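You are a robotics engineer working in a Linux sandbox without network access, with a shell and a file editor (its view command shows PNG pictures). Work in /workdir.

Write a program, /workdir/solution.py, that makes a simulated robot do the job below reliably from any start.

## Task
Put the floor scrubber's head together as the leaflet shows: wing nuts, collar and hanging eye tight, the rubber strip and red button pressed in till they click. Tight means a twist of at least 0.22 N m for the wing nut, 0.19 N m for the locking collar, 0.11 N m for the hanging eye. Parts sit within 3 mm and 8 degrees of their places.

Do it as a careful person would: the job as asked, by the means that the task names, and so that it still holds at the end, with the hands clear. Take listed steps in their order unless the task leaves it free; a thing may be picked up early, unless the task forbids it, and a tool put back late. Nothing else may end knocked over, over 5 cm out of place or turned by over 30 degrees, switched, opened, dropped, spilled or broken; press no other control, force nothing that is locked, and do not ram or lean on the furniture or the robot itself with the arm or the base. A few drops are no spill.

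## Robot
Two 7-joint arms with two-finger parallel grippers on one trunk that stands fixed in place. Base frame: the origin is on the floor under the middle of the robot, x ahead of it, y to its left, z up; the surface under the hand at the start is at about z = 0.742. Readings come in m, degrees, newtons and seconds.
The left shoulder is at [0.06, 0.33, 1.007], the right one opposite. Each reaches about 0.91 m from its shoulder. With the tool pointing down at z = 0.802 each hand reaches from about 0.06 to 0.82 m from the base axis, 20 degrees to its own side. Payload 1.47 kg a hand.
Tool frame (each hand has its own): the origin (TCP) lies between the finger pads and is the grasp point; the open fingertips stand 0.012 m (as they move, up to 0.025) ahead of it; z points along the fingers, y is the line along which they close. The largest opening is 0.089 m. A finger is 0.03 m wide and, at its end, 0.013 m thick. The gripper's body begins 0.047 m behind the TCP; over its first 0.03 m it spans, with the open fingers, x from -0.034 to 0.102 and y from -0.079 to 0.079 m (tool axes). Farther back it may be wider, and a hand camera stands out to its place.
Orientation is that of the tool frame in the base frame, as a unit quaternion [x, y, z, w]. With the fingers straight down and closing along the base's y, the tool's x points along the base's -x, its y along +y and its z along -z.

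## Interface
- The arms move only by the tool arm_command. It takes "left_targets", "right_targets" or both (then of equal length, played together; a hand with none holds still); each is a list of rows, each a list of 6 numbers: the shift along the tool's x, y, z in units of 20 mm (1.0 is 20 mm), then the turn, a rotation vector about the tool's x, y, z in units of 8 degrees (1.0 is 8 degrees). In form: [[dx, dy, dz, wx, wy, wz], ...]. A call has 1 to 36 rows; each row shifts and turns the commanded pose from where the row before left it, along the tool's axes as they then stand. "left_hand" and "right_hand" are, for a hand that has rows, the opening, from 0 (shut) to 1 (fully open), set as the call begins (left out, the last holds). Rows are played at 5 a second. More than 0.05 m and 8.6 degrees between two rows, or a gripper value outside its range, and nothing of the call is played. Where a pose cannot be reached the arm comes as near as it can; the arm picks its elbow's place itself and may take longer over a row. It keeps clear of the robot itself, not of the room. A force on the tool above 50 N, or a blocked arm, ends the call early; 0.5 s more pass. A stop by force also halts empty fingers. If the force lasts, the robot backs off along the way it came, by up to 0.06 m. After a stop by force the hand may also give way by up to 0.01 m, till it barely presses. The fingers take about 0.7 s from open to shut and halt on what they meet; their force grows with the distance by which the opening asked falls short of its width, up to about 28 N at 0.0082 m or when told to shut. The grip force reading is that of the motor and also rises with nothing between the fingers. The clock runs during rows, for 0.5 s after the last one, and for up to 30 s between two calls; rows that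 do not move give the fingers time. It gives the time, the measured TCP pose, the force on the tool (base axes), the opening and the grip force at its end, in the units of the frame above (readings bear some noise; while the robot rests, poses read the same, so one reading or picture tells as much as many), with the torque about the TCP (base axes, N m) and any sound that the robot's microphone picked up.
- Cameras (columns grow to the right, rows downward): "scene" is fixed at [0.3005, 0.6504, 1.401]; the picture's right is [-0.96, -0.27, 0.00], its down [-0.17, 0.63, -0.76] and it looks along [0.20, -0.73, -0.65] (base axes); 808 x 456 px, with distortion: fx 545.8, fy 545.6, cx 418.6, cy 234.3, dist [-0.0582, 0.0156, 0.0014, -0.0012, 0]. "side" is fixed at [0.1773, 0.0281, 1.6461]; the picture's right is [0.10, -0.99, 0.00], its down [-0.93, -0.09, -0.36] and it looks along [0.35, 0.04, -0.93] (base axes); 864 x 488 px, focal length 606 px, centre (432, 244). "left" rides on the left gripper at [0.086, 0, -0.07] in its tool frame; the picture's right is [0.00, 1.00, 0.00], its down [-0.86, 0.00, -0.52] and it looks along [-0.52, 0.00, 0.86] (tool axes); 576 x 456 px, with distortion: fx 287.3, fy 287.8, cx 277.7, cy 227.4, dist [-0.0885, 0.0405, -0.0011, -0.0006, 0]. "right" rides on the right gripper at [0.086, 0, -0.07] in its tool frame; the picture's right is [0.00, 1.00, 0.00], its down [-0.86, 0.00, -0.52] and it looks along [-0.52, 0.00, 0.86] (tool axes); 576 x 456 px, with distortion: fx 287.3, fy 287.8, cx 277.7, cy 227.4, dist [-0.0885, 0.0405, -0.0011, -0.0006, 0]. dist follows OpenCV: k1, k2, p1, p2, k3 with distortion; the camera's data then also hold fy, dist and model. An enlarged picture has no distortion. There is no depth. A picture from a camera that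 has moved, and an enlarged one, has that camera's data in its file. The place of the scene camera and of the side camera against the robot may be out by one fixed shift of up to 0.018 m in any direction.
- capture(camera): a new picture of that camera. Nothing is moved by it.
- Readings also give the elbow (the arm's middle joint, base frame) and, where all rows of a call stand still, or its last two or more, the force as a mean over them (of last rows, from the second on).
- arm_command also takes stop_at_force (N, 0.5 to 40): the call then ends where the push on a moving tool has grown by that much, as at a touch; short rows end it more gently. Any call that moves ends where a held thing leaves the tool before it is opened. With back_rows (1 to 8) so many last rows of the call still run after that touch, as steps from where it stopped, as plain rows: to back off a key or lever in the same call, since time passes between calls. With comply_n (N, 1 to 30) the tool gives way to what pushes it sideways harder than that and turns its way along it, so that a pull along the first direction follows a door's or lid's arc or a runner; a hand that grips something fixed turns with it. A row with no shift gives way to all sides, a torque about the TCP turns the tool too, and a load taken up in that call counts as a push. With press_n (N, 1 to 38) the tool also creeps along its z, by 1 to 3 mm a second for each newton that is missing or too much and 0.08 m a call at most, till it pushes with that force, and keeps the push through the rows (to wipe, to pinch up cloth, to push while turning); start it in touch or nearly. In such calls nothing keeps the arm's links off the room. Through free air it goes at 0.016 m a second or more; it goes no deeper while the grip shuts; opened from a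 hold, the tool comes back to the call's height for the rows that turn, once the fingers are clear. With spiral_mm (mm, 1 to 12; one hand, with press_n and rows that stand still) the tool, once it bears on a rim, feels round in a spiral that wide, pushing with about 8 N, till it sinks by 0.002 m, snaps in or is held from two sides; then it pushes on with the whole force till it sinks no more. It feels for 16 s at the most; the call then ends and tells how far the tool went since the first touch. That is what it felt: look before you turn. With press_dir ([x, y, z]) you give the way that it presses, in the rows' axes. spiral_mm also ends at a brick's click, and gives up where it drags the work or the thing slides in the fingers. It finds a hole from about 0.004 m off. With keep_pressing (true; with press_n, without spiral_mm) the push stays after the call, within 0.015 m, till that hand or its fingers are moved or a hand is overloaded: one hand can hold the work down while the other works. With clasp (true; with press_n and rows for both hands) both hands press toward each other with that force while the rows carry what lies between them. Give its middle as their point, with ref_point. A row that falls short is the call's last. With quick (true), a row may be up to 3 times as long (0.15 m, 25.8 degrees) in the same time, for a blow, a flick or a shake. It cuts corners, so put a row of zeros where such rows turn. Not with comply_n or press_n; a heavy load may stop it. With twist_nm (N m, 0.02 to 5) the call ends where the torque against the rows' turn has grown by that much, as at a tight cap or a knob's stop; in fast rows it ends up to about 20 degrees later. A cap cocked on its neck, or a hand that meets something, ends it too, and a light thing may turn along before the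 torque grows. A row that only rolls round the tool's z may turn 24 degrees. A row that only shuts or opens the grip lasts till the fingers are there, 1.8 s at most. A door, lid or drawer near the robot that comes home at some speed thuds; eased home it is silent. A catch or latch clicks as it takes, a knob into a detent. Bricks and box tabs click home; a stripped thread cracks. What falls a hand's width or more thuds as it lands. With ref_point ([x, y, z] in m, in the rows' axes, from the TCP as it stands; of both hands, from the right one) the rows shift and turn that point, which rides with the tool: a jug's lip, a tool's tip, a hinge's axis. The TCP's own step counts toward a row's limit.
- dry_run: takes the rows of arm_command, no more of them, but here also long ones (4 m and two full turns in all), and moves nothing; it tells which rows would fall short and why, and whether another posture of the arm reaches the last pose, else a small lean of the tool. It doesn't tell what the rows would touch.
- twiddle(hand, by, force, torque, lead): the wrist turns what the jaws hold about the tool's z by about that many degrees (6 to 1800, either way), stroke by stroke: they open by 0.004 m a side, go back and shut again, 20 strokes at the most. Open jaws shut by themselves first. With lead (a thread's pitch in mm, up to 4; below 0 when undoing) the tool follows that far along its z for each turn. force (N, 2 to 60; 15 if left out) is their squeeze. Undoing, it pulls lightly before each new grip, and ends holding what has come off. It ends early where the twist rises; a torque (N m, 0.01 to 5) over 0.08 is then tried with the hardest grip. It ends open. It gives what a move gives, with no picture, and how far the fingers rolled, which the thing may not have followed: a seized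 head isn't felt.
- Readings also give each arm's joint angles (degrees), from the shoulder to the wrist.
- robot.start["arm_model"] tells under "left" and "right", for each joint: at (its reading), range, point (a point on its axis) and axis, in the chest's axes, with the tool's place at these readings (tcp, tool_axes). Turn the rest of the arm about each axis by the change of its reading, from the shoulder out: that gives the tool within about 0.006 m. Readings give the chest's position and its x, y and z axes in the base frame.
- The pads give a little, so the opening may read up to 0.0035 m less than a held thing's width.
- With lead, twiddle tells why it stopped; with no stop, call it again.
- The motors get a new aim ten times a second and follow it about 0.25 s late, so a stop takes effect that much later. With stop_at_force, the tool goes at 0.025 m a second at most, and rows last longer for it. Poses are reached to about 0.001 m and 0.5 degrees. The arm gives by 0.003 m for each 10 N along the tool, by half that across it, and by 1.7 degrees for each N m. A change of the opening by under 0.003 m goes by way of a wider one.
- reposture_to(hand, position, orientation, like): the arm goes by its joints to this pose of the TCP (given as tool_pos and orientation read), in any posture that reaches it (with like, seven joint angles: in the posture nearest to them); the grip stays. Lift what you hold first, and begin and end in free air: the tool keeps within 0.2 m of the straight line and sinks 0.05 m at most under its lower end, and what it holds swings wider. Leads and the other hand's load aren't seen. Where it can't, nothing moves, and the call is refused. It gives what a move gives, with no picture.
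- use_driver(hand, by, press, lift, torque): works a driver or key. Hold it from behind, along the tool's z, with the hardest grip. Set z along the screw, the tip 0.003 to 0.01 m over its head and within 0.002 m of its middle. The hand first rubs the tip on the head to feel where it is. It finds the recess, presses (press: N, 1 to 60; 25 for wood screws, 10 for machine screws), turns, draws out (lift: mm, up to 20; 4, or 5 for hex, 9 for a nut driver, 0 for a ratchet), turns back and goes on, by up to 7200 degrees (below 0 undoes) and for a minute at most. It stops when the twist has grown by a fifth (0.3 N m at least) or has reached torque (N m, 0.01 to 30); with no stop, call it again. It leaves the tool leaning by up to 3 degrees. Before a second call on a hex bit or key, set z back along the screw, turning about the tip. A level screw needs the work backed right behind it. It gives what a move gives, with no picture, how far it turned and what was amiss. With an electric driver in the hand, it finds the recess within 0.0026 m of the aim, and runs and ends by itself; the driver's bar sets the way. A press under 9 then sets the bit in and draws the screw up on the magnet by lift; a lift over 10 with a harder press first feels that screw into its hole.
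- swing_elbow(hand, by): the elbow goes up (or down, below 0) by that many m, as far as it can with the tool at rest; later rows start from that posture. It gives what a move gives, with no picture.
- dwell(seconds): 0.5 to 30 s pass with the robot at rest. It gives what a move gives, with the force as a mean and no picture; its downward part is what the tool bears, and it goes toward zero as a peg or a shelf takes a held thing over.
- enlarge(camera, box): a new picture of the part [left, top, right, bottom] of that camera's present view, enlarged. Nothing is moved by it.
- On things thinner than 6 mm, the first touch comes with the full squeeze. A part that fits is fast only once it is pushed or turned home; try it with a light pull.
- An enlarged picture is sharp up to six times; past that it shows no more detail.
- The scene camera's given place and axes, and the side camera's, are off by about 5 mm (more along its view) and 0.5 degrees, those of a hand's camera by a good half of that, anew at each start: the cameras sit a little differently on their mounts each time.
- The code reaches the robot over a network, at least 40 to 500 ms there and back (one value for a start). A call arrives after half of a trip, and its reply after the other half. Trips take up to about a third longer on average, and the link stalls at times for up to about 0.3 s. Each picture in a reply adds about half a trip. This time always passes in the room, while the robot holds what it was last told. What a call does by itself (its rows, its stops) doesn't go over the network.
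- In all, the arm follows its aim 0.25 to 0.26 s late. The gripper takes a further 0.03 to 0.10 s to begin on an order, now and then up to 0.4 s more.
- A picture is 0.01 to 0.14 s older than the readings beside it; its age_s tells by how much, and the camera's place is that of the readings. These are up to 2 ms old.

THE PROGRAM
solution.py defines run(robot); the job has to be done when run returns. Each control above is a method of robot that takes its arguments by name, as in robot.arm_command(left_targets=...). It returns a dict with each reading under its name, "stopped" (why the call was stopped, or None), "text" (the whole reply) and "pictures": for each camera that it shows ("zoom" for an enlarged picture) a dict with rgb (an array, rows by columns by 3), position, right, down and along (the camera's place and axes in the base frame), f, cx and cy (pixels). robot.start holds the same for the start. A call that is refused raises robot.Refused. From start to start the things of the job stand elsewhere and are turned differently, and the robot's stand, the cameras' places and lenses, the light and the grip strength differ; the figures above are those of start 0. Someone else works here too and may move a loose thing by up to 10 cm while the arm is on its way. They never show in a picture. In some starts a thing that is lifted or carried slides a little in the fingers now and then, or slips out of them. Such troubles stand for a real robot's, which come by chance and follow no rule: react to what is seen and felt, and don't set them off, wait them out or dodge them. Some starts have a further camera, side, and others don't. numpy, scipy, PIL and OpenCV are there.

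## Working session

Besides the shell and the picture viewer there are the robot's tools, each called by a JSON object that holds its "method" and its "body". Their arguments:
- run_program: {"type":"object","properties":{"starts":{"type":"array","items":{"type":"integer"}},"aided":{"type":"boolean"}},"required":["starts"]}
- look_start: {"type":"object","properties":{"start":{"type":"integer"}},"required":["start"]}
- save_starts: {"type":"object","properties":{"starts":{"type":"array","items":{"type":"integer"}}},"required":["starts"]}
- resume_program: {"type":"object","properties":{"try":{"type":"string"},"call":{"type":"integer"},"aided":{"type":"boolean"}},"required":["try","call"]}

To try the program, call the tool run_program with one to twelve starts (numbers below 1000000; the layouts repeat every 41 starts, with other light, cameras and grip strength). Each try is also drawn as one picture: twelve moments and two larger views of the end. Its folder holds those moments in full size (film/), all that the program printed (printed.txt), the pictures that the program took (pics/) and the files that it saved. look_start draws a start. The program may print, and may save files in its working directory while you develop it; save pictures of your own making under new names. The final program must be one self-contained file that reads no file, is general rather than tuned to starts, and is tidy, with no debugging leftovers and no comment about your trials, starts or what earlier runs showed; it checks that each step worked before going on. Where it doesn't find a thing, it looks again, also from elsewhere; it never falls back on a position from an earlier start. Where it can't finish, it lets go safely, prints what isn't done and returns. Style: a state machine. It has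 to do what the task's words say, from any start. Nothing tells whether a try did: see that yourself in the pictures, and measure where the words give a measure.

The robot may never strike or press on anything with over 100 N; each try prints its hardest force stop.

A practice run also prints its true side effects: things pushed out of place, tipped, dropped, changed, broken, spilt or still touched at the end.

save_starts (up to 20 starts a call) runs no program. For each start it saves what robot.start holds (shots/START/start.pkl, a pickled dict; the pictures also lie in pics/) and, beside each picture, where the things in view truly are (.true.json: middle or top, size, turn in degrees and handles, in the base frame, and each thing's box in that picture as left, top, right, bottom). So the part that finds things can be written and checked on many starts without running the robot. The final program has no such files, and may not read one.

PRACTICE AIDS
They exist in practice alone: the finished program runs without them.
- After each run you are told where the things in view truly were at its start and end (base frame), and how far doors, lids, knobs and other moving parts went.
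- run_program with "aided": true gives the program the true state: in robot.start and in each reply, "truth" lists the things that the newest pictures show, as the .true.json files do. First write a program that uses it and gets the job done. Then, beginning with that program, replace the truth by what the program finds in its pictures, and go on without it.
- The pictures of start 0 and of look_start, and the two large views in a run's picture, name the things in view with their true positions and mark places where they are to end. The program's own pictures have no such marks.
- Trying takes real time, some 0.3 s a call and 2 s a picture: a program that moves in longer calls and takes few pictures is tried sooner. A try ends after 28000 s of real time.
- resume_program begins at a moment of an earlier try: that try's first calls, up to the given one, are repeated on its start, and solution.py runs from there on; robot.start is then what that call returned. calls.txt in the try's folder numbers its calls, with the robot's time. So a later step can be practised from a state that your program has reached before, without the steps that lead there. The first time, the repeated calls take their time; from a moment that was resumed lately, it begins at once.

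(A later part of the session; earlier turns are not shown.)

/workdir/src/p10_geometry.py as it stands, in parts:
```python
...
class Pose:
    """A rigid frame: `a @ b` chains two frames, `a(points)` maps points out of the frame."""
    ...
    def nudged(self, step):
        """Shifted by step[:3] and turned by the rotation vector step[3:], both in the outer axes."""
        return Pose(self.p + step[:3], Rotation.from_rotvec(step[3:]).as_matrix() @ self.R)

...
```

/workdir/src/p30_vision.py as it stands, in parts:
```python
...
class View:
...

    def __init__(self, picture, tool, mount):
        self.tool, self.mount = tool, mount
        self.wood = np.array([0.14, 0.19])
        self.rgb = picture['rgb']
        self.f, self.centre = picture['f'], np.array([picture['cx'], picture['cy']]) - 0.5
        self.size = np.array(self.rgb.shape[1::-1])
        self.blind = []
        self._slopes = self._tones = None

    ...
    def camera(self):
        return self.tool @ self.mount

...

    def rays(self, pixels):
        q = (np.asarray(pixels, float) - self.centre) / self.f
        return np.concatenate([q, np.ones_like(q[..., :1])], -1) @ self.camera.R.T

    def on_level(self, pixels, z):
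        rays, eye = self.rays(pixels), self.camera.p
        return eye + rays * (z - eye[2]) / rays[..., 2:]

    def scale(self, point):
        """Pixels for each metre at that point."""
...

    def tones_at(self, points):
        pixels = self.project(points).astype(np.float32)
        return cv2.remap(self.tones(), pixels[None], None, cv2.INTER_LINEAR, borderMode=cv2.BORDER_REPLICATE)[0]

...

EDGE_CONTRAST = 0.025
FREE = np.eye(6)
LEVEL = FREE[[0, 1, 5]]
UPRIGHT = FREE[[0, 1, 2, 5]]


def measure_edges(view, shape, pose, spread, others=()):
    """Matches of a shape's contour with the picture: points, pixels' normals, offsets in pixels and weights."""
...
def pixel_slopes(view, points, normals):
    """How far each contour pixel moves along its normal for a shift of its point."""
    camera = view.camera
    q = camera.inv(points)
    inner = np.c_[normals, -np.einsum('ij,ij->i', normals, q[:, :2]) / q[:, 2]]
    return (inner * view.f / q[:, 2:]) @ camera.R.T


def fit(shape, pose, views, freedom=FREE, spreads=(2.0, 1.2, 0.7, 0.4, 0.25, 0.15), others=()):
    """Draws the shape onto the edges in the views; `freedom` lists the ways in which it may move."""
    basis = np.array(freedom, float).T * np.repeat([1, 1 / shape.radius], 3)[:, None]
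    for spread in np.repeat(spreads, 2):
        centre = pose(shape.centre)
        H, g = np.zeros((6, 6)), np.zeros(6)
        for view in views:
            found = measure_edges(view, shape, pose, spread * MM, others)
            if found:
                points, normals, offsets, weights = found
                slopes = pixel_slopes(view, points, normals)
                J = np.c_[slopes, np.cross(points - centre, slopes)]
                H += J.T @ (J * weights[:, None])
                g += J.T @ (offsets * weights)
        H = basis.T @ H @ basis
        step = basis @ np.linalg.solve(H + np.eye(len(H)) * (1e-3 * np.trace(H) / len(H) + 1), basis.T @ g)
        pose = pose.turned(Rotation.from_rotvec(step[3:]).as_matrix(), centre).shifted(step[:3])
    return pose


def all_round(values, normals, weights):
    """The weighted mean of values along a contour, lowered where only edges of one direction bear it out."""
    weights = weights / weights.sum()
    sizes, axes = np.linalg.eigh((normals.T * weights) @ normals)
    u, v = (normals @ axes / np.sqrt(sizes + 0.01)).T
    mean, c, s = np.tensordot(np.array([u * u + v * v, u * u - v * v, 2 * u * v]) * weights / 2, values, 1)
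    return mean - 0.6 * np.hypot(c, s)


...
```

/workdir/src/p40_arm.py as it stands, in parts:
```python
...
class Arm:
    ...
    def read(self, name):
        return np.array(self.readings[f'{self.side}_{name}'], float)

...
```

```bash
cd /workdir && cat dev.py tsurvey.py t2.py solution.py show.py; cat tab.py
```

```text
"""dev helper: execs all src parts into this namespace"""
import glob,pickle,sys,os,time
for _f in sorted(glob.glob('/workdir/src/p*.py')): exec(compile(open(_f).read(),_f,'exec'))
from show import sheet
np.set_printoptions(precision=2,suppress=True,linewidth=170)
def draw(view,items,others=()):
    im=view.rgb.copy()
    for k,(shape,pose) in enumerate(items):
        px=view.contour(shape,pose,others)[1]
        for a in px: cv2.circle(im,tuple(int(x) for x in np.round(a*16)),16,[(0,255,255),(255,0,255),(0,255,0),(255,255,0)][k%4],-1,cv2.LINE_AA,4)
    return im
_c,_s=np.cos(np.radians(31.17)),np.sin(np.radians(31.17))
NOM=Pose([0.086,0,-0.07],np.array([[0,1,0],[-_c,0,-_s],[-_s,0,_c]]).T)
def mountx(x): return NOM@Pose(np.array(x[3:])*MM,Rotation.from_rotvec(np.array(x[:3])*MM).as_matrix())
def pstr(p): return f"{p.p*1000} yaw {heading(p.R[:,0]):.1f} tilt {angle(p.axis,Z):.1f}"
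def unpack(l):
    raw=l['raw'] if l['raw'].ndim==3 else cv2.imdecode(l['raw'],1)
    v=View(dict(rgb=raw,f=l['f'],cx=l['centre'][0]+.5,cy=l['centre'][1]+.5),Pose(*l['tool']),Pose(*l['mount']))
    if 'width' in l: v.blind=[(FINGER,v.tool@f) for f in fingers(l['width'])]
    v.side=l.get('side'); v.tag=l['tag']
    return v
def survey(s):
    L,T=pickle.load(open(sorted(glob.glob(f'/workdir/runs/*_start{s}/survey.pkl'))[-1],'rb'))
    return [unpack(l) for l in L],T
def ortho(v,z=.744,x0=.38,x1=.86,y0=-.42,y1=.56,px=0.001):
    ys,xs=np.meshgrid(np.arange(y1,y0,-px),np.arange(x1,x0,-px))
    P=np.stack([xs,ys,np.full_like(xs,z)],-1); return cv2.remap(v.rgb,v.project(P).astype(np.float32),None,cv2.INTER_LINEAR)
from dev import *
def prep(s):
    V,T=survey(s)
    tb=[t for t in T if t['name']=='scrubber block'][0]; S=np.array([t for t in T if t['name']=='rubber strip'][0]['centre'])
    D=Pose([S[0]-.085,S[1]-.085,.744]); B0=Pose([*tb['centre'][:2],.796],turn(Z,tb['yaw']))
    for W in (V[:2],V[2:]):
        G=[fit(BLOCK,search(BLOCK_KIND,BLOCK_KIND.around(B0,2),[v],B0.p-.012,B0.p+.012)[0],[v],LEVEL,(3,2,1,.5)) for v in W]
        H=[fit(BOARD,search(BOARD_KIND,BOARD_KIND.around(D,1),[v],D.p-.012,D.p+.012)[0],[v],LEVEL,(3,2,1,.5),[(BLOCK,B0)]) for v in W]
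        first=W[0].mount; x=np.zeros(9); lee=np.r_[.0005,.0005,.008,[.003]*3,[.004]*3]
        for it in range(4):
            M=[]
            for v,g,h in zip(W,G,H):
                for k,(sh,p,O) in enumerate(((BLOCK,g,[]),(BOARD,h,[(BLOCK,B0)]))):
                    pts,n,o,w=measure_edges(v,sh,p,.0006,O); M.append((v,k,p.inv(pts),v.project(pts)+o[:,None]*n,n,w))
            def f(x):
                st=x*lee; r=[4*x]; P=[B0.nudged(np.r_[st[:2],0,0,0,st[2]]),D]
                for v,k,pts,px,n,w in M:
                    v.mount=first.nudged(st[3:]); r.append(((v.project(P[k](pts))-px)*n).sum(1)*np.sqrt(w))
                return np.concatenate(r)
            x=least_squares(f,x,loss='soft_l1').x; f(x); st=x*lee; B=B0.nudged(np.r_[st[:2],0,0,0,st[2]]); G=[B,B]; H=[D,D]
    B=fit(BLOCK,B,V,LEVEL,(1,.5))
    D=fit(BOARD,D,V,LEVEL,(3,2,1,.5),[(BLOCK,B)])
    G=D([(x,y,0) for x in np.arange(-.1,.1,.01) for y in np.arange(-.22,.22,.01)])
    for v in V:
        v.wood=v.wood+np.median(v.tones_at(G)[v.sees(G,[(BLOCK,B)])],0)[1:]; v._tones=None
    return V,T,B,D
KN={'socket plate':PLATE_KIND,'collet':COLLET_KIND,'wing nut':NUT_KIND,'locking collar':COLLAR_KIND,'rubber strip':STRIP_KIND,'colour button':BUTTON_KIND,'hanging eye':EYE_KIND}

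def cached(s):
    f=f'v/prep{s}.pkl'
    if not os.path.exists(f):
        V,T,B,D=prep(s); pickle.dump(([(v.mount.p,v.mount.R,v.wood) for v in V],(B.p,B.R),(D.p,D.R)),open(f,'wb'))
        print(s,[round(agreement(BLOCK,B,[v],slack=.4e-3),2) for v in V],[round(agreement(BOARD,D,[v],[(BLOCK,B)],.4e-3),2) for v in V])
    V,T=survey(s); M,B,D=pickle.load(open(f,'rb'))
    for v,(p,R,w) in zip(V,M): v.mount=Pose(p,R); v.wood=w
    return V,T,Pose(*B),Pose(*D)
def crop(v,sh,P,size=110,mark=True):
    c=v.project(P(sh.centre)); k=size/(2.6*sh.radius*v.scale(P.p)); M=np.array([[k,0,size/2-k*c[0]],[0,k,size/2-k*c[1]]])
    im=cv2.warpAffine(v.rgb,M,(size,size),flags=cv2.INTER_CUBIC)
    if mark:
        for a in v.contour(sh,P)[1]@M[:,:2].T+M[:,2]:
            if 0<=a[0]<size-1 and 0<=a[1]<size-1: im[int(a[1]+.5),int(a[0]+.5)]=(0,255,255)
    return im
from tsurvey import *
for s in map(int,sys.argv[1].split(',')):
    V,T,B,D=cached(s); print('start',s)
    for n,k in KN.items():
        if len(sys.argv)>2 and not any(a in n for a in sys.argv[2].split(',')): continue
        t0=time.time(); O=[(BLOCK,B)]
        C=search(k,k.stances(.744),V,D.p+[-.115,-.33,0],D.p+[.105,.38,0],O,count=8); t1=time.time()-t0
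        out=[]
        for c in C:
            W=[v for v in V if v.sees(c(k.shape.skin),O).mean()>.3]
            if not W: continue
            q=fit(k.shape,c,W,UPRIGHT,(1.5,1,.5),O); m=merit(k,q,W,O)
            q2=fit(k.shape,q,W,FREE,(1.5,1,.5,.3),O); m2=merit(k,q2,W,O)
            e=min((np.linalg.norm(q2(k.shape.centre)-t['centre']),t['tilt']) for t in T if t['name']==n)
            out.append(f"{'*' if e[0]<.006 else ''}{m*100:.0f}/{m2*100:.0f}"+(f"(t{angle(q2.axis,Z):.0f}/{e[1]})" if e[0]<.006 else ''))
        print('  %-8s %.0f'%(n[-8:],time.time()-t0),' '.join(out))
import sys; sys.path.insert(0,'/workdir')
from dev import *
def pack(v,tag,arm): return dict(raw=cv2.imencode('.png',v.rgb)[1],tag=tag,f=v.f,centre=v.centre,tool=(v.tool.p,v.tool.R),mount=(v.mount.p,v.mount.R),side=arm.side,width=arm.width)
def run(robot):
    t0=time.time()
    rd=dict(robot.start); A=[Arm(robot,s,rd) for s in('left','right')]
    LOG=[]; T={}
    def tr():
        for t in rd.get('truth',[]): T[(t['name'],tuple(t['centre']))]=t
    tr()
    for a,y,(y0,y1) in zip(A,(0.22,-0.10),((-0.04,0.50),(-0.38,0.16))):
        C=np.array([(x,yy,0.75) for x in np.linspace(0.43,0.79,7) for yy in np.linspace(y0,y1,10)])
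        p=np.array([0.62,y,1.08])
        for g in (a.frame(np.array([0.56,y,1.09]),-145*a.sign),a.frame(p,-heading(p-a.shoulder),0.1*X-Z)):
            s=a.move(*a.route(g),opening=0.0,rest=3)
            v=a.scan(C,2.7); LOG.append(pack(v,'survey',a)); tr()
            if s or a.pose.gap(g)[0]>0.006: print(a.side,s,a.pose.gap(g))
        if a.side=='left': a.move(*a.route(a.frame(np.array([0.40,a.sign*0.42,1.08]),0)))
    pickle.dump((LOG,list(T.values())),open('survey.pkl','wb'))
import pickle,sys,numpy as np,cv2
def sheet(ims,out,cols=4,scale=1.0,labels=None):
    h=max(i.shape[0] for i in ims);w=max(i.shape[1] for i in ims)
    rows=(len(ims)+cols-1)//cols
    M=np.zeros((h*rows,w*cols,3),np.uint8)
    for k,i in enumerate(ims):
        y,x=(k//cols)*h,(k%cols)*w
        M[y:y+i.shape[0],x:x+i.shape[1]]=i
        if labels: cv2.putText(M,str(labels[k]),(x+4,y+int(18/scale)),0,0.55/scale,(255,255,0),max(1,int(1.5/scale)))
    if scale!=1: M=cv2.resize(M,None,fx=scale,fy=scale,interpolation=cv2.INTER_AREA)
    cv2.imwrite(out,M[...,::-1])
if __name__=='__main__':
    L=pickle.load(open(sys.argv[1],'rb'))
    tags=sys.argv[2].split(',')
    idx=[i for t in tags for i,p in enumerate(L) if p['tag']==t or str(i)==t]
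    sheet([L[i]['rgb'] for i in idx],sys.argv[5] if len(sys.argv)>5 else 'v/a.png',int(sys.argv[3]),float(sys.argv[4]),[f"{i} {L[i]['tag']}" for i in idx])
import json,glob,pickle,sys,os
import numpy as np
names=['scrubber block','socket plate','collet','wing nut','locking collar','rubber strip','colour button','hanging eye']
for s in sorted(int(x) for x in os.listdir('shots')):
    d=pickle.load(open(f'shots/{s}/start.pkl','rb'))
    T={}
    for f in glob.glob(f'shots/{s}/pics/*.true.json'):
        for t in json.load(open(f))['things']:
            T[(t['name'],tuple(t['centre']))]=t
    print('start',s,list(d['pictures']),'L',d['left_tool_pos'],'R',d['right_tool_pos'],'chest',d['chest position'])
    for n in names:
        for (m,c),t in T.items():
            if m==n: print('    %-16s'%n,c,t['size'],t['yaw'],t['tilt'],t['foot_top_z'], {k:v for k,v in t.items() if k not in('name','centre','size','yaw','tilt','foot_top_z','box')} or '')
    print('    others',sorted(set(m for m,c in T if m not in names)))
```

```bash
cd /workdir && cat exp.py; cat runs/017_start26/solution.py 2>/dev/null || ls runs
```

```text
"""helpers for aided experiments"""
from dev import *
LOG=[]
class Ex:
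    def __init__(s,robot):
        s.r=robot; s.rd=dict(robot.start)
        if 'pictures' not in robot.start or 'left' not in robot.start['pictures']:
            robot.start['pictures']=pickle.load(open('/workdir/shots/0/start.pkl','rb'))['pictures']
        s.L=Arm(robot,'left',s.rd); s.R=Arm(robot,'right',s.rd)
    def truth(s,name,k=0):
        T=[t for t in s.rd['truth'] if t['name']==name]
        return T[k] if len(T)>k else None
    def prior(s,name,k=0,dz=0):
        t=s.truth(name,k); return Pose([*t['centre'][:2],t['foot_top_z'][0]+dz],turn(Z,t['yaw']))
def keep(v,tag,items=()):
    LOG.append(dict(rgb=draw(v,items),raw=v.rgb,tag=tag,f=v.f,centre=v.centre,tool=(v.tool.p,v.tool.R),mount=(v.mount.p,v.mount.R)))
def save(): pickle.dump(LOG,open('log.pkl','wb'))
def say(a,tag,stopped=None):
    extra=[l for l in a.readings['text'].split('\n') if not any(l.startswith(k) for k in('t:','left_','right_','chest','left joints','right joints','stopped'))]
    print(f"{a.readings['t']:6.1f} {tag:14s} p{a.pose.p*1000} yaw {heading(-a.pose.R[:,0]):.1f} w {a.width*1000:.1f} ff {a.read('finger_force')} F{a.read('ft_force')} M{a.read('moment')} j7 {a.read('joint angles')[6]}",(stopped or '')[:110],extra or '',flush=True)
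def yaw_to(a,p,yaw,cur,pitch=0,**k):
    n=int(abs(yaw-cur)//90)+1; p0=a.aim.p
    return a.move(*[Pose(p0+(np.array(p)-p0)*(i+1)/n,pointing_down(cur+(yaw-cur)*(i+1)/n,pitch if i==n-1 else 0)) for i in range(n)],**k)
def calib(a,B,sg):
    V=[];cur=0
    for yaw,pitch in((20,15),(90,-10),(180,0)):
        R=pointing_down(sg*yaw,pitch); c=B([-sg*0.03,0,0])
        yaw_to(a,c-R@[0.02,0,0.11],sg*yaw,cur,pitch); cur=sg*yaw; a.rest()
        V+=[a.look(B([x,0,0]),0.1) for x in(-sg*0.095,sg*0.05)]
    B,a.mount=calibrate(BLOCK,B,V)
    print('calib',a.side,pstr(B),(NOM.inv@a.mount).p*1000,Rotation.from_matrix((NOM.inv@a.mount).R).as_rotvec()*1000,[round(agreement(BLOCK,B,[v]),2) for v in V])
    for v in V: keep(v,'cal',[(BLOCK,B)])
    return B
def resume(robot,run):
    e=Ex(robot)
    for a,m in zip((e.L,e.R),pickle.load(open(f'/workdir/runs/{run}/mounts.pkl','rb'))): a.mount=Pose(*m)
    return e
def roll(d,lead=0,rate=16):
    n=int(np.ceil(abs(d)/rate)); return [[0,0,lead*d/360/n/20,0,0,d/n/8]]*n
def twist(a,n=4):
    m=[]
    for i in range(n):
        a.play([STILL]); m.append(a.read('moment')@a.pose.axis)
    return float(np.mean(m))
def hold_pose(B,end,x=0.12,lean=50,z=-0.002):
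    inward=-end*B.R[:,0]
    return Pose(B([end*x,0,z]),pointing_down(heading(-inward),-lean))
INHAND=lambda T: np.array([np.r_[T.R[:,0],0,0,0],np.r_[T.R[:,2],0,0,0],np.r_[0,0,0,T.R[:,1]],np.r_[T.R[:,1],0,0,0]])
def xpick(e,a,shape,P,yaw,cur,w,tip,name='p'):
    """P upright prior; tips `tip` above the part's bottom"""
    def at(P): return Pose(P.p+[0,0,tip+fingertip(w)],pointing_down(yaw))
    yaw_to(a,at(P).p+[0,0,0.045],yaw,cur,opening=w+0.014); a.rest()
    v=a.look(P(shape.centre),max(0.05,2.4*shape.radius)); P=fit(shape,P,[v],LEVEL); keep(v,name,[(shape,P)]); print(name,pstr(P),agreement(shape,P,[v]))
    s=a.move(at(P),step=0.015); say(a,'down',s)
    a.grip(0); say(a,'grip')
    H=a.pose.inv@P; H.p[1]=0
    a.move(a.aim.shifted([0,0,0.09])); a.rest()
    v=a.look((a.pose@H)(shape.centre),max(0.05,2.4*shape.radius)); Q=fit(shape,a.pose@H,[v],INHAND(a.pose)); keep(v,name,[(shape,Q)]); H2=a.pose.inv@Q
    print('in hand',H.p*1000,H2.p*1000,H2.axis,agreement(shape,Q,[v]))
    return H,H2
def creep_to(a,T,tol=0.35e-3,n=4):
    for i in range(n):
        err=T.p-a.pose.p
        if np.linalg.norm(err[:2])<tol: break
        a.play(rows_between(a.aim,a.aim.shifted(err),0.02)+[STILL]); a.aim=a.aim.shifted(err)
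    print('creep',i,(T.p-a.pose.p)*1000)
import sys; sys.path.insert(0,'/workdir')
from exp import *
def run(robot):
    e=resume(robot,'008_start26'); L,R=e.L,e.R
    def tr(*names): print('     ',[(n,t['centre'],t['yaw'],t['tilt'],t['foot_top_z']) for n in names for t in [e.truth(n)] if t])
    L.play([STILL]*4,0.055); L.aim=L.pose
    L.move(L.aim.shifted([0,0,0.08])); cur=7
    R.play([STILL]*3,0.072); R.aim=R.pose; HP=R.pose
    R.move(HP.shifted([0,-0.03,0.1]),HP.shifted([0,-0.3,0.2]))
    # ring plane along local x; yaw 24 -> closing axis along it: tool yaw 24+90
    P=Pose([.491,-.129,.744],turn(Z,24))
    yaw_to(L,[.5,-.05,.92],114,cur)
    H,H2=xpick(e,L,EYE,P,114,114,0.0256,0.017,'eye')
    B=Pose([.591,.094,.796],turn(Z,-87)); hole=B([-.118,-.007,0])
    R2=pointing_down(183)
    yaw_to(L,[.5,.2,.9],183,114)
    L.move(Pose(hole+[0,0,0.02]-R2@H.p,R2))
    R.move(HP.shifted([0,-0.03,0.1]),HP); R.grip(0)
    L.rest()
    v=L.look(hole,0.09); Q=fit(EYE,L.pose@H,[v]); B=fit(BLOCK,B,[v],LEVEL,others=[(EYE,Q)]); keep(v,'hole',[(BLOCK,B),(EYE,Q)]); print(pstr(B),pstr(Q),(L.pose.inv@Q).p*1000)
    hole=B([-.118,-.007,0])
    Tt=Pose(hole+[0,0,0.003]-R2@H.p,R2)
    L.move(Tt); creep_to(L,Tt)
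    s=L.move(L.aim.shifted([0,0,-0.015]),step=0.002,stop_at_force=2); say(L,'lower',s); print('bottom',((L.pose@H).p-hole)*1000)
    v=L.look(hole+[0,0,.015],0.06); keep(v,'in',[(BLOCK,B),(EYE,L.pose@H)]); tr('hanging eye')
    L.grip(0.04); L.rest()
    v=L.look(hole+[0,0,.015],0.06); keep(v,'in'); tr('hanging eye')
    save()
    L.play(roll(-90,rate=22.5)+[STILL]); 
    for k in range(24):
        if k: s=L.play([STILL]*2+roll(-180,rate=22.5)+[STILL],0.038)
        L.grip(0)
        s=L.play(roll(180,2 if k==0 else 0.8,rate=20)+[STILL],twist_nm=0.06); say(L,'turn',s)
        v=L.look(hole+[0,0,.015],0.06); tr('hanging eye')
        if k<2: keep(v,'in')
        if s: break
    keep(v,'in'); print(twist(L))
    save()
    for k in range(16):
        s=L.play(roll(5,.8)+[STILL]); say(L,'turn',s); c='crack' in L.readings['text']
        print('     twist %.3f'%twist(L,3))
        if k%2: v=L.look(hole,0.08); tr('hanging eye')
        if s or c: break
```

View /workdir/start0/pics/000_side.png

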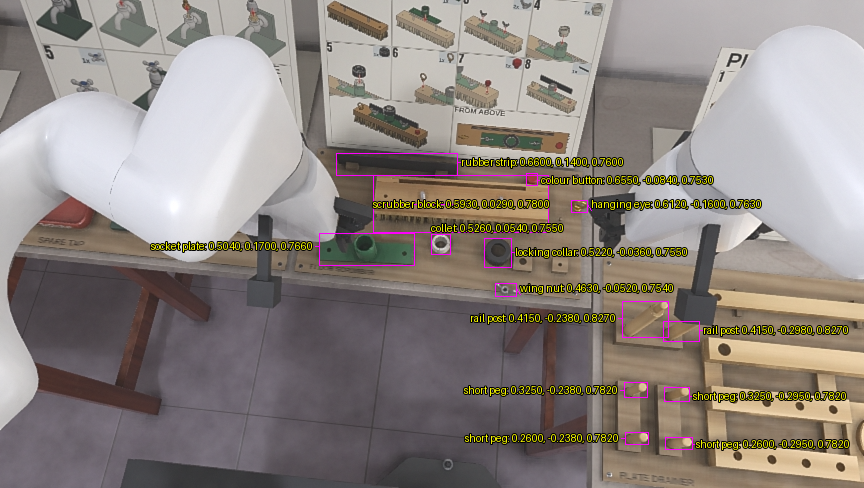

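View /workdir/start0/pics/000_scene.png

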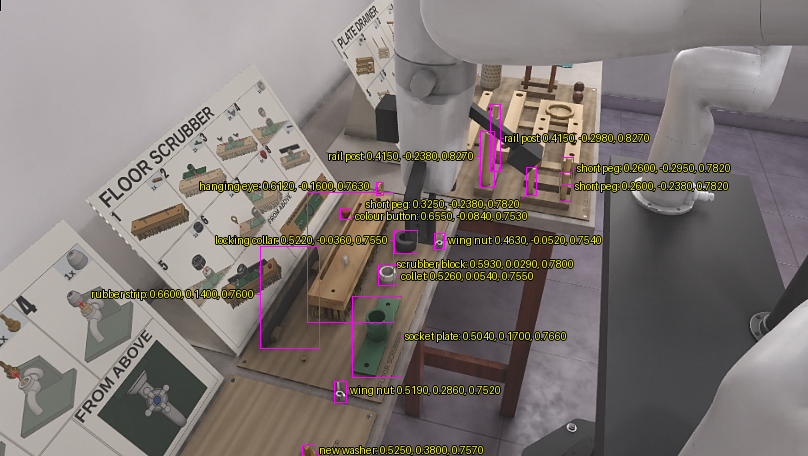

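```bash
cd /workdir && cat > layouts.py <<'EOF'
import json,glob,pickle,sys,os
import numpy as np
def truth(s):
    T={}
    for f in glob.glob(f'/workdir/shots/{s}/pics/*.true.json'):
        for t in json.load(open(f))['things']:
            T[(t['name'],tuple(t['centre']))]=t
    return list(T.values())
if __name__=='__main__':
  short={'scrubber block':'B','socket plate':'P','collet':'ct','wing nut':'n','locking collar':'cr','colour button':'b','hanging eye':'e'}
  for s in range(30):
    T=truth(s); S=[t for t in T if t['name']=='rubber strip']
    if not S: print(s,'no strip'); continue
    S=S[0]; D=np.array(S['centre'][:2])-.085
    out=[f"{s:2d} D({D[0]*1000:.0f},{D[1]*1000:.0f}) sy{S['yaw']}/t{S['tilt']}"]
    for n,k in short.items():
        for t in T:
            if t['name']==n:
                c=(np.array(t['centre'][:2])-D)*1000
                out.append(f"{k}({c[0]:.0f},{c[1]:.0f}"+(f",y{t['yaw']}" if k in 'BP' else '')+(f",T{t['tilt']}" if t['tilt']>3 else '')+")")
    print(' '.join(out))
EOF
python layouts.py; cat shots/0/pics/000_side.true.json | head -c 900
```

```text
 0 D(575,55) sy-90.0/t0 B(18,-26,y-88.0) P(-71,115,y-87.0) ct(-49,-1) n(-56,231,T22) n(-112,-107) cr(-53,-91) b(80,-139) e(37,-215)
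 1 D(625,5) sy-90.0/t0 B(16,28,y-84.0) P(-63,126,y-88.0) ct(81,235) n(74,284) n(83,-63) cr(-71,-39) b(-112,106) e(-22,-199)
 2 D(575,55) sy-90.0/t0 B(19,-8,y-91.0) P(-70,111,y-92.0) ct(24,275) n(11,167) n(-33,-189) cr(-77,-25) b(-99,-172) e(-82,-87)
 3 D(625,-45) sy-90.0/t0 B(15,-2,y-84.0) P(-77,123,y-89.0) ct(-14,173) n(39,272) n(-80,-40) cr(-30,-191) b(-66,-93) e(63,-174)
 4 D(675,5) sy-90.0/t0 B(9,29,y86.0) P(-77,93,y-91.0) ct(-13,-179) n(55,283) n(72,-112) cr(-87,-39) b(31,-155) e(-87,-158)
 5 D(575,5) sy-90.0/t0 B(8,-4,y-88.0) P(-63,125,y-90.0) ct(-105,-168) n(61,313) n(-78,-239) cr(42,178) b(-31,-190,T90) e(35,-166)
 6 D(575,105) sy-90.0/t0 B(18,0,y-90.0) P(-70,120,y-92.0) ct(78,-59) n(-50,21) n(3,-175) cr(-63,-88) b(72,-169) e(-44,-184)
 7 D(575,55) sy-90.0/t0 B(26,-1,y-90.0) P(-63,125,y-90.0) ct(-12,-233,T14) n(-15,280) n(-42,-101) cr(45,180) b(-57,-165,T61) e(-116,62)
 8 D(625,105) sy-90.0/t0 B(6,26,y-93.0) P(-73,162,y81.0) ct(-88,34) n(3,-140) n(47,-217) cr(-70,-96) b(-37,-191) e(-103,-192,T101)
 9 D(575,55) sy-90.0/t0 B(15,28,y-84.0) P(-61,127,y-91.0) ct(-87,235,T18) n(-69,3) n(17,-138) cr(-84,-87) b(19,-180) e(-97,-168,T99)
10 D(575,5) sy-90.0/t0 B(18,32,y-90.0) P(-51,124,y92.0) ct(-40,-168) n(9,291) n(-90,-236) cr(-70,-74) b(69,-206) e(-85,-131)
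11 D(675,-45) sy-90.0/t0 B(31,-5,y-89.0) P(-66,116,y-84.0) ct(-47,6) n(36,290) n(-11,-232) cr(-104,-116) b(4,-188) e(-44,-124)
12 D(675,105) sy-90.0/t0 B(10,-6,y-91.0) P(-63,125,y-90.0) ct(-81,-11) n(35,177) n(36,-210) cr(-105,-86) b(76,-98) e(-42,-172)
13 D(675,105) sy-90.0/t0 B(24,-2,y-86.0) P(-63,125,y-90.0) ct(-48,7) n(-2,164) n(-17,-188) cr(-101,-142) b(-72,-214) e(-60,-75)
14 D(575,105) sy-90.0/t0 B(24,11,y-89.0) P(-79,128,y-98.0) ct(-53,-4) n(-47,232) n(-112,9) cr(-57,-76) b(-41,-179) e(27,-163)
15 D(625,55) sy-90.0/t0 B(15,29,y-86.0) P(-78,124,y-90.0) ct(-62,-25) n(34,317) n(-82,-93) cr(-25,-189) b(58,-147) e(26,-239)
16 D(675,5) sy-90.0/t0 B(0,25,y-92.0) P(-87,106,y89.0) ct(-65,-18) n(-36,234,T19) n(80,-239) cr(-8,-176) b(-61,-107) e(45,-191)
17 D(625,105) sy-90.0/t0 B(31,-3,y-91.0) P(-59,119,y-82.0) ct(29,177) n(59,295) n(49,-206) cr(-60,-53) b(-107,-189) e(-114,-236)
18 D(575,155) sy-90.0/t0 B(14,-17,y-91.0) P(-81,128,y65.0) ct(51,244) n(-69,-22) n(75,-119) cr(-100,-134) b(-100,-232) e(-116,-45)
19 D(575,-45) sy-90.0/t0 B(21,12,y-88.0) P(17,277,y-6.0) ct(-29,-167) n(-109,53) n(30,-197) cr(-58,-44) b(-32,183) e(-76,-150)
20 D(675,105) sy-90.0/t0 B(21,13,y-89.0) P(-85,145,y-95.0) ct(-59,-12) n(-17,184) n(-12,-169) cr(-73,-70) b(-112,-146) e(-82,-192)
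21 D(675,105) sy-90.0/t0 B(22,29,y-90.0) P(-61,217,y81.0) ct(-50,-36) n(13,271) n(-13,-152) cr(64,-209) b(-54,41) e(-102,-191,T100)
22 D(625,5) sy-90.0/t0 B(14,12,y-90.0) P(-81,212,y-76.0) ct(3,297) n(-3,179) n(79,-223) cr(-65,-31) b(77,-111) e(-8,-172)
23 D(625,5) sy-90.0/t0 B(14,10,y-85.0) P(-63,125,y-90.0) ct(-14,-170) n(-111,107) n(75,-179) cr(-11,-236,T8) b(-61,26) e(47,-239)
24 D(625,55) sy-90.0/t0 B(1,1,y-83.0) P(-87,211,y-98.0) ct(-87,-176) n(-5,184) n(65,-188) cr(-20,-177) b(77,-71) e(-79,-47)
25 D(625,105) sy-90.0/t0 B(18,0,y-90.0) P(-73,166,y112.0) ct(79,-65) n(57,275) n(-74,13) cr(-63,-47) b(-58,-156) e(-109,-144)
26 D(575,55) sy-90.0/t0 B(24,35,y-85.0) P(-63,131,y-86.0) ct(-93,14) n(26,203) n(42,-160) cr(-38,254) b(52,-206) e(-84,-184)
27 D(575,-45) sy-90.0/t0 B(18,-35,y-91.0) P(-19,226,y85.0) ct(-75,-66) n(75,267) n(36,-251) cr(-105,-241) b(-47,46) e(-34,-209,T99)
28 D(575,155) sy-90.0/t0 B(30,10,y-87.0) P(-60,111,y-101.0) ct(-59,2) n(-67,278) n(52,-217) cr(-43,-89) b(-84,-231) e(-25,-182)
29 D(625,5) sy-90.0/t0 B(18,44,y-94.0) P(-65,114,y-87.0) ct(62,234) n(-75,235,T16) n(-76,-243,T97) cr(-82,-11) b(-35,-157) e(15,-144)
{"time_s": 0.0, "things": [{"name": "scrubber block", "centre": [0.593, 0.029, 0.78], "size": [0.27, 0.058, 0.072], "yaw": -88.0, "tilt": 0, "foot_top_z": [0.744, 0.816], "box": [373, 175, 548, 232]}, {"name": "socket plate", "centre": [0.504, 0.17, 0.766], "size": [0.148, 0.034, 0.044], "yaw": -87.0, "tilt": 0, "foot_top_z": [0.744, 0.788], "box": [319, 233, 414, 265]}, {"name": "collet", "centre": [0.526, 0.054, 0.755], "size": [0.03, 0.03, 0.021], "yaw": -95.0, "tilt": 0, "foot_top_z": [0.744, 0.765], "box": [431, 234, 450, 254]}, {"name": "wing nut", "centre": [0.519, 0.286, 0.752], "size": [0.034, 0.014, 0.02], "yaw": 131.0, "tilt": 22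, "foot_top_z": [0.737, 0.767]}, {"name": "wing nut", "centre": [0.463, -0.052, 0.754], "size": [0.034, 0.014, 0.02], "yaw": -107.0, "tilt": 0, "foot_top_z": [0.744, 0.764], "box": [495, 283, 516, 296]}, {"name": "locking collar", "centre": [0.522, -0.
```

```bash
cd /workdir && ls runs; cat runs/022*/solution.py 2>/dev/null | head -70
```

```text
002_start1
004_start0
005_start0
006_start0
007_start0
008_start26
009_start26
010_start26
011_start26
012_start26
013_start26
014_start26
015_start26
016_start26
017_start26
018_start26
019_start26
020_start26
021_start26
022_start26
023_start29
023_start5
024_start0
024_start29
024_start5
024_start7
024_start8
024_start9
025_start19
025_start21
025_start27
025_start4
import sys; sys.path.insert(0,'/workdir')
from exp import *
def run(robot):
    e=resume(robot,'008_start26'); L,R=e.L,e.R
    def tr(*names): print('     ',[(n,t['centre'],t['yaw'],t['tilt'],t['foot_top_z']) for n in names for t in [e.truth(n)] if t])
    B=Pose([.59815,.09036,.796],turn(Z,-85.4))
    S=Pose([.66,.14,.744],turn(Z,-90)); G=Pose([-0.036,0,0.016+0.025],DOWNWARD)
    T=S@G
    R.move(Pose([.5,-.2,.95],pointing_down(-60,-20)))
    yaw_to(L,[.6,.2,.95],270,0); L.move(T.shifted([0,0,0.06]),opening=0.02); say(L,'over'); L.rest()
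    for attempt in range(3):
        V=[L.look(S([-0.07,0,0.016]),0.1),L.look()]; S=fit(STRIP,S,V,LEVEL); print(pstr(S),agreement(STRIP,S,V))
        for v in V: keep(v,'strip',[(STRIP,S)])
        T=S@G; s=L.move(T,step=0.015); say(L,'down',s); L.grip(0); say(L,'grip'); H=L.pose.inv@S; print(H.p,H.R); H=Pose([H.p[0],0,H.p[2]],turn(Y,180-np.degrees(np.arcsin(H.R[0,2]))))
        print(H.p,H.R)
        s=L.move(L.aim.shifted([0,0,0.02]),L.aim.shifted([0,0,0.09]),step=0.01); say(L,'up',s)
        if L.width>0.004: break
        L.move((S@G).shifted([0,0,0.06]),opening=0.02); L.rest(); L.look(); t=e.truth('rubber strip'); S=Pose([*t['centre'][:2],.744],S.R); print(t)
    T=B@Pose([0,0.021,0.012])@H.inv
    L.move(T.shifted([0,0,0.02]),T); 
    def at(dx,dy,z,pitch,roll):
        c=np.array([-0.1,0.003,0]); 
        return B@Pose(np.array([-100+dx,24+dy,z])*MM,turn(Y,-pitch)@turn(X,-roll))@Pose(-c)@H.inv
    for ex,ey,ez in [(0,0,0),(0,.8,0),(0,-.8,0),(1.5,0,0),(-1.5,0,0),(1,.6,1),(-1,-.6,-1),(0,0,0)]:
        L.move(at(0,0,12,0,0)); L.rest(); Q=L.pose@H
        V=[L.look(B([-0.09,0.005,0.01]),0.08)]
        B=fit(BLOCK,B,V,LEVEL,others=[(STRIP,Q)],spreads=(3,2,1.2,.7,.4,.2)); Q=fit(STRIP,Q,V,INHAND(L.pose)[:1]); print(pstr(B),pstr(B.inv@Q),(L.pose.inv@Q).p*1000); tr('rubber strip','scrubber block')
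        keep(V[0],'try',[(STRIP,Q),(BLOCK,B)]); H=L.pose.inv@Q
        B0=B; B=B@Pose([ex*MM,ey*MM,0],turn(Z,0.3*ez))
        L.move(at(4,-1.4,2,3,10))
        s=L.move(L.aim.shifted([0,0,-0.005]),step=0.001,stop_at_force=2)
        Q=B0.inv@L.pose@H; z=Q([-0.1,0.003,0])[2]*1000; print((ex,ey,ez),'touch',Q([-0.1,0.003,0])*1000,L.read('ft_force'),'stop' if s else '')
        s=L.move(at(4,1.4,z-0.7,3,10),at(4,0.6,-3.5,3,0),step=0.001); say(L,'zip',s)
        s=L.move(at(-2.5,0.3,-3.5,3,0),step=0.002); say(L,'end',s)
        s=L.move(at(-2.5,0.2,-3.5,1.5,0),at(-2.5,0.2,-3.5,0,0),step=0.001); say(L,'level',s)
        s=L.move(L.aim.shifted([0,0,-0.0025]),step=0.001,stop_at_force=4); Q=B0.inv@L.pose@H; print('   ',pstr(Q),L.read('ft_force'),'stop' if s else '', 'snap' in L.readings['text'],flush=True)
        L.rest(); V=[L.look(B([-0.07,0.015,0.005]),0.1)]; keep(V[0],'try',[(STRIP,L.pose@H)]); tr('rubber strip','scrubber block')
        B=B0@Pose([(ex-2.5)*MM,0,0])
        if (ex,ey,ez)==(0,0,0) and len(LOG)>8: break
        L.move(L.aim.shifted([0,0,0.012]),step=0.003)
        if L.width<0.004: break
    for k in range(10):
        s=L.play([[0,0,0.05,0,0,0],STILL,STILL]); say(L,'push',s)
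        if L.read('ft_force')[2]>12: break
    L.look(); tr('rubber strip','scrubber block')
    save()
```

```bash
cd /workdir && cp -r src src_v0 && python - <<'EOF'
import re
p='src/p30_vision.py'; s=open(p).read()
s=s.replace('''EDGE_CONTRAST = 0.025
FREE = np.eye(6)
LEVEL = FREE[[0, 1, 5]]
UPRIGHT = FREE[[0, 1, 2, 5]]
''','''EDGE_CONTRAST = 0.025
EDGE_NOISE = 0.12 * MM

# How far a fit may be expected to shift (mm) and turn (degrees), and over how many mm it looks for edges.
LEVEL, UPRIGHT, FREE = (6, 6, 0, 0, 0, 12), (6, 6, 3, 0, 0, 12), (4, 4, 3, 10, 10, 12)
COARSE, FINE = (3.0, 2.0, 1.2, 0.7), (1.2, 0.7, 0.4, 0.25, 0.15)
''')
a=s.index('def fit('); b=s.index('def all_round')
s=s[:a]+'''def fit(shape, pose, views, leeway, spreads, others=(), frame=None):
    """Draws the shape onto the edges in the views; the leeway holds along the axes of `frame`."""
    frame = frame or Pose(pose(shape.centre))
    scale = np.r_[np.multiply(leeway[:3], MM), np.radians(leeway[3:])]
    inner, x = frame.inv @ pose, np.zeros(6)
    for spread in np.repeat(spreads, 2) * MM:
        pivot = frame(x[:3] * scale[:3])
        H, g = np.eye(6), -x
        for view in views:
            found = measure_edges(view, shape, pose, spread, others)
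            if found:
                points, normals, offsets, weights = found
                slopes = pixel_slopes(view, points, normals)
                J = np.c_[slopes @ frame.R, np.cross(points - pivot, slopes) @ frame.R] * scale
                noise = max(max(EDGE_NOISE, 0.3 * spread) * view.scale(pivot), 0.5)
                weights = weights * min(0.3, 14 / len(weights)) / noise ** 2
                H = H + J.T @ (J * weights[:, None])
                g = g + J.T @ (offsets * weights)
        x = x + np.linalg.solve(H, g)
        pose = frame @ Pose().nudged(x * scale) @ inner
    return pose


'''+s[b:]
s=s.replace('''    def __init__(self, picture, tool, mount):
        self.tool, self.mount = tool, mount
        self.wood = np.array([0.14, 0.19])
''','''    def __init__(self, picture, tool, mount, wood):
        self.tool, self.mount, self.wood = tool, mount, wood
''')
s=s.replace('''    def tones_at(self, points):''','''    def adjust(self, mount, wood):
        self.mount, self.wood, self._tones = mount, wood, None

    def tones_at(self, points):''')
s=s.replace('''    def on_level(self, pixels, z):
        rays, eye = self.rays(pixels), self.camera.p
        return eye + rays * (z - eye[2]) / rays[..., 2:]

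''','').replace('''    def rays(self, pixels):
        q = (np.asarray(pixels, float) - self.centre) / self.f
        return np.concatenate([q, np.ones_like(q[..., :1])], -1) @ self.camera.R.T

''','')
open(p,'w').write(s)
s=open('dev.py').read()
s=s.replace("Pose(*l['tool']),Pose(*l['mount']))","Pose(*l['tool']),Pose(*l['mount']),l.get('wood',np.array([.14,.19])))")
open('dev.py','w').write(s)
s=open('t2.py').read()
s=s.replace("(1.5,1,.5),O)","(1.5,1,.5),O)")
open('t2.py','w').write(s)
EOF
python t2.py 0,29 nut,collet,collar,button,eye,plate
```

```text
start 0
  et plate 6 *49/50(t0/0) 12/12 5/6 12/12 12/13 6/8 10/11 11/13
  collet   5 *42/45(t3/0) *32/33(t178/0) *19/19(t75/0) *18/19(t76/0) *15/17(t70/0) *18/21(t103/0) *21/21(t100/0) *21/23(t101/0)
  wing nut 6 *29/37(t4/22) *16/16(t102/22) *14/14(t105/22) 20/21 14/15 12/17 14/15 7/7
  g collar 3 *51/51(t0/0) *24/24(t180/0) 11/14 15/15 17/18 13/14 12/16 13/15
  r button 1 *64/66(t3/0) *29/34(t57/0) *24/30(t173/0) *31/34(t63/0) *20/22(t94/0) *23/23(t93/0) *31/33(t61/0) *25/27(t62/0)
  ging eye 2 *48/46(t2/0) 23/25 12/12 10/10 9/12 8/9 9/10 11/12
start 29
  et plate 5 *37/40(t1/0) 10/11 13/14 12/12 9/12 *6/6(t92/0) 7/8 6/6
  collet   4 *57/61(t3/0) 38/52 *24/24(t73/0) *19/24(t79/0) *20/21(t72/0) 23/24 *18/24(t67/0) *20/22(t103/0)
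  wing nut 5 *31/43(t96/97) 14/17 10/11 *33/40(t8/16) 20/20 19/20 16/15 14/14
  g collar 4 *47/47(t0/0) *23/25(t179/0) 8/11 8/8 11/12 8/11 13/13 12/12
  r button 1 *57/60(t7/0) *24/37(t167/0) *29/29(t61/0) *30/30(t63/0) *31/36(t62/0) *25/26(t63/0) *21/22(t99/0) *18/21(t58/0)
  ging eye 2 *44/46(t2/0) 24/24 11/11 10/11 9/9 9/9 8/8 10/12
```

```bash
cd /workdir && for r in 018 019; do echo == $r; tail -n 22 runs/${r}_start26/printed.txt | cut -c1-210; done; sed -n 1,200p runs/013_start26/solution.py | tail -n 28
```

```text
== 018
 711.7 push           p[592.4 -22.3 830.1] yaw -177.0 w 0.0 ff 17.2 F[-3.5 -2.7 15.6] M[-0.1   0.11 -0.03] j7 51.6  
     [-3.9  -2.81 16.7 ]
 713.1 push           p[592.4 -22.3 830.1] yaw -177.0 w 0.0 ff 17.1 F[-0.7 -1.7 15.4] M[-0.09  0.07 -0.02] j7 51.7  
     [-2.41 -2.16 17.27]
 714.5 push           p[592.6 -22.1 830.1] yaw -177.0 w 0.0 ff 17.1 F[-2.6 -2.2 18.2] M[-0.12  0.12 -0.02] j7 51.7  
     [-3.39 -3.   18.79]
 716.0 push           p[592.7 -22.  830.1] yaw -177.0 w 0.0 ff 17.3 F[-4.1 -3.4 19.2] M[-0.12  0.16 -0.02] j7 51.7  
     [-3.73 -3.51 20.19]
      [('colour button', [0.59, -0.029, 0.797], -53.0, 0, [0.788, 0.806]), ('scrubber block', [0.591, 0.089, 0.78], -87.0, 0, [0.744, 0.816])]
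 727.2 over           p[659.8 174.3 843.7] yaw -90.2 w 20.0 ff 0.1 F[ 0.2 -0.5  0.5] M[0.01 0.   0.  ] j7 106.7  
[660.25 139.93 744.  ] yaw -90.1 tilt 0.0 0.6132304529521527
 730.4 down           p[659.9 175.  784.4] yaw -90.3 w 20.0 ff 0.1 F[ 1.2 -0.1  0.1] M[-0.03  0.   -0.03] j7 107.0  
 731.4 grip           p[659.9 175.1 784.5] yaw -90.3 w 6.2 ff 22.4 F[0.1 0.3 0.6] M[-0.03  0.03  0.03] j7 107.0  
 733.0 up             p[660.1 175.8 804.6] yaw -90.3 w 6.2 ff 21.7 F[-0.4 -1.1 -0.7] M[0.03 0.   0.03] j7 106.8  
 734.6 up             p[660.4 175.6 874.6] yaw -90.3 w 6.2 ff 22.1 F[ 0.4 -0.3 -0.7] M[ 0.03  0.02 -0.01] j7 106.2  
      [('rubber strip', [0.66, 0.141, 0.85], -90.0, 0, [0.834, 0.866])]
[592.06  93.45 796.  ] yaw -86.7 tilt 0.0 [612.76  95.5  807.2 ] yaw -87.8 tilt 0.6 [-0.85 20.79 11.2 ] yaw -1.2 tilt 0.6 [ 1.   -0.02 -0.01]
      [('rubber strip', [0.613, 0.095, 0.82], -88.0, 0, [0.804, 0.836]), ('scrubber block', [0.591, 0.089, 0.78], -87.0, 0, [0.744, 0.816])]
[592.08  93.4  796.  ] yaw -86.7 tilt 0.0 [612.76  95.64 806.68] yaw -87.8 tilt 0.5 [-1.03 20.78 10.68] yaw -1.1 tilt 0.5 [ 1.   -0.02 -0.01]
      [('rubber strip', [0.613, 0.095, 0.82], -88.0, 0, [0.804, 0.836]), ('scrubber block', [0.591, 0.089, 0.78], -87.0, 0, [0.744, 0.816])]
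[592.04  93.42 796.  ] yaw -86.7 tilt 0.0 [612.74  95.57 806.72] yaw -87.8 tilt 0.4 [-0.94 20.78 10.72] yaw -1.1 tilt 0.4 [ 1.   -0.02 -0.01]
      [('rubber strip', [0.613, 0.095, 0.82], -88.0, 0, [0.804, 0.836]), ('scrubber block', [0.591, 0.089, 0.78], -87.0, 0, [0.744, 0.816])]
== 019
creep 2 [-0.58 -2.34  1.21]
(0, 0, 0) [-9.11 46.6  -6.03] yaw 33.1 tilt 0.1 [-0.4 -0.3  0.2]  False
creep 2 [-0.28 -0.3   0.31]
(0, 0.6, 0) [-7.13 47.55 -4.53] yaw 33.1 tilt 0.1 [0.3 0.8 0. ]  False
creep 2 [0.12 0.21 0.71]
(0, -0.6, 0) [-7.21 45.15 -5.53] yaw 33.1 tilt 0.1 [ 0.4  0.6 -0.4]  False
creep 2 [ 0.02 -1.15 -0.09]
(0, 1.2, 0) [-8.74 47.62 -5.29] yaw 33.2 tilt 0.2 [ 0.  -0.5  0.1]  False
creep 2 [ 0.52  0.57 -0.59]
(0, -1.2, 0) [-6.83 43.76 -4.59] yaw 33.2 tilt 0.2 [1.1 0.7 0.2]  False
creep 2 [ 0.27 -0.74 -0.59]
(0.6, 0, 0) [-7.49 45.92 -5.97] yaw 32.8 tilt 0.2 [-0.8 -0.2 -0.3]  False
creep 2 [-0.33 -0.74  0.61]
(-0.6, 0, 0) [-8.08 45.56 -4.35] yaw 33.3 tilt 0.2 [-0.6 -0.4  0.3]  False
creep 2 [0.03 0.36 0.31]
(1.5, 0, 0) [-5.14 45.35 -5.53] yaw 33.3 tilt 0.3 [ 0.3 -0.3 -0.6]  False
creep 2 [ 0.71 -0.35  0.51]
(-1.5, 0, 0) [-10.44  45.72  -5.91] yaw 33.3 tilt 0.3 [-0.1  0.7  0.1]  False
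creep 2 [-0.68  0.13  0.01]
(0, 0, 0.5) [-6.7  44.83 -5.71] yaw 33.3 tilt 0.3 [-0.6  0.3 -1.6]  False
creep 2 [-0.48  0.96 -0.39]
(0, 0, 0) [-8.06 45.98 -5.21] yaw 33.2 tilt 0.3 [-1.   0.6 -0.3]  False
def run(robot):
    e=resume(robot,'008_start26'); L,R=e.L,e.R
    B=Pose([.592,.096,.796],turn(Z,-87))
    top=np.array([0.582,0.156,0.816])
    def shot(t):
        v=L.look(top,0.05); keep(v,t); print('     ',[(t['centre'],t['yaw']) for t in (e.truth('wing nut'),e.truth('scrubber block'))])
    say(R,'start'); say(L,'start')
    H=hold_pose(B,1)
    print(robot.dry_run(right_targets=rows_between(R.pose,H,1,90))['text'])
    s=R.move(H.shifted([0,-0.03,0.1]),opening=0.072); say(R,'above',s)
    v=R.look(); keep(v,'hold')
    s=R.move(H,step=0.02); say(R,'at',s)
    R.grip(0); say(R,'grip')
    v=R.look(); keep(v,'hold')
    shot('t')
    s=L.play(roll(-180,rate=22)+[STILL]); L.aim=L.pose; say(L,'back',s); shot('t')
    L.grip(0); say(L,'grip')
    print(L.readings['text'])
    for k in range(40):
        s=L.play(roll(5,1)+[STILL]); say(L,'roll',s); 
        m=twist(L,3); print('        twist %.3f'%m, R.read('ft_force'),R.read('moment'))
        if k%4==3: shot('t')
        if s or 'crack' in L.readings['text'] or L.width<0.028: break
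    shot('t')
    for c in('scene','side'):
        try: LOG.append(dict(rgb=robot.capture(camera=c)['pictures'][c]['rgb'],tag='s'))
        except Exception as x: print(x)
    save()
```

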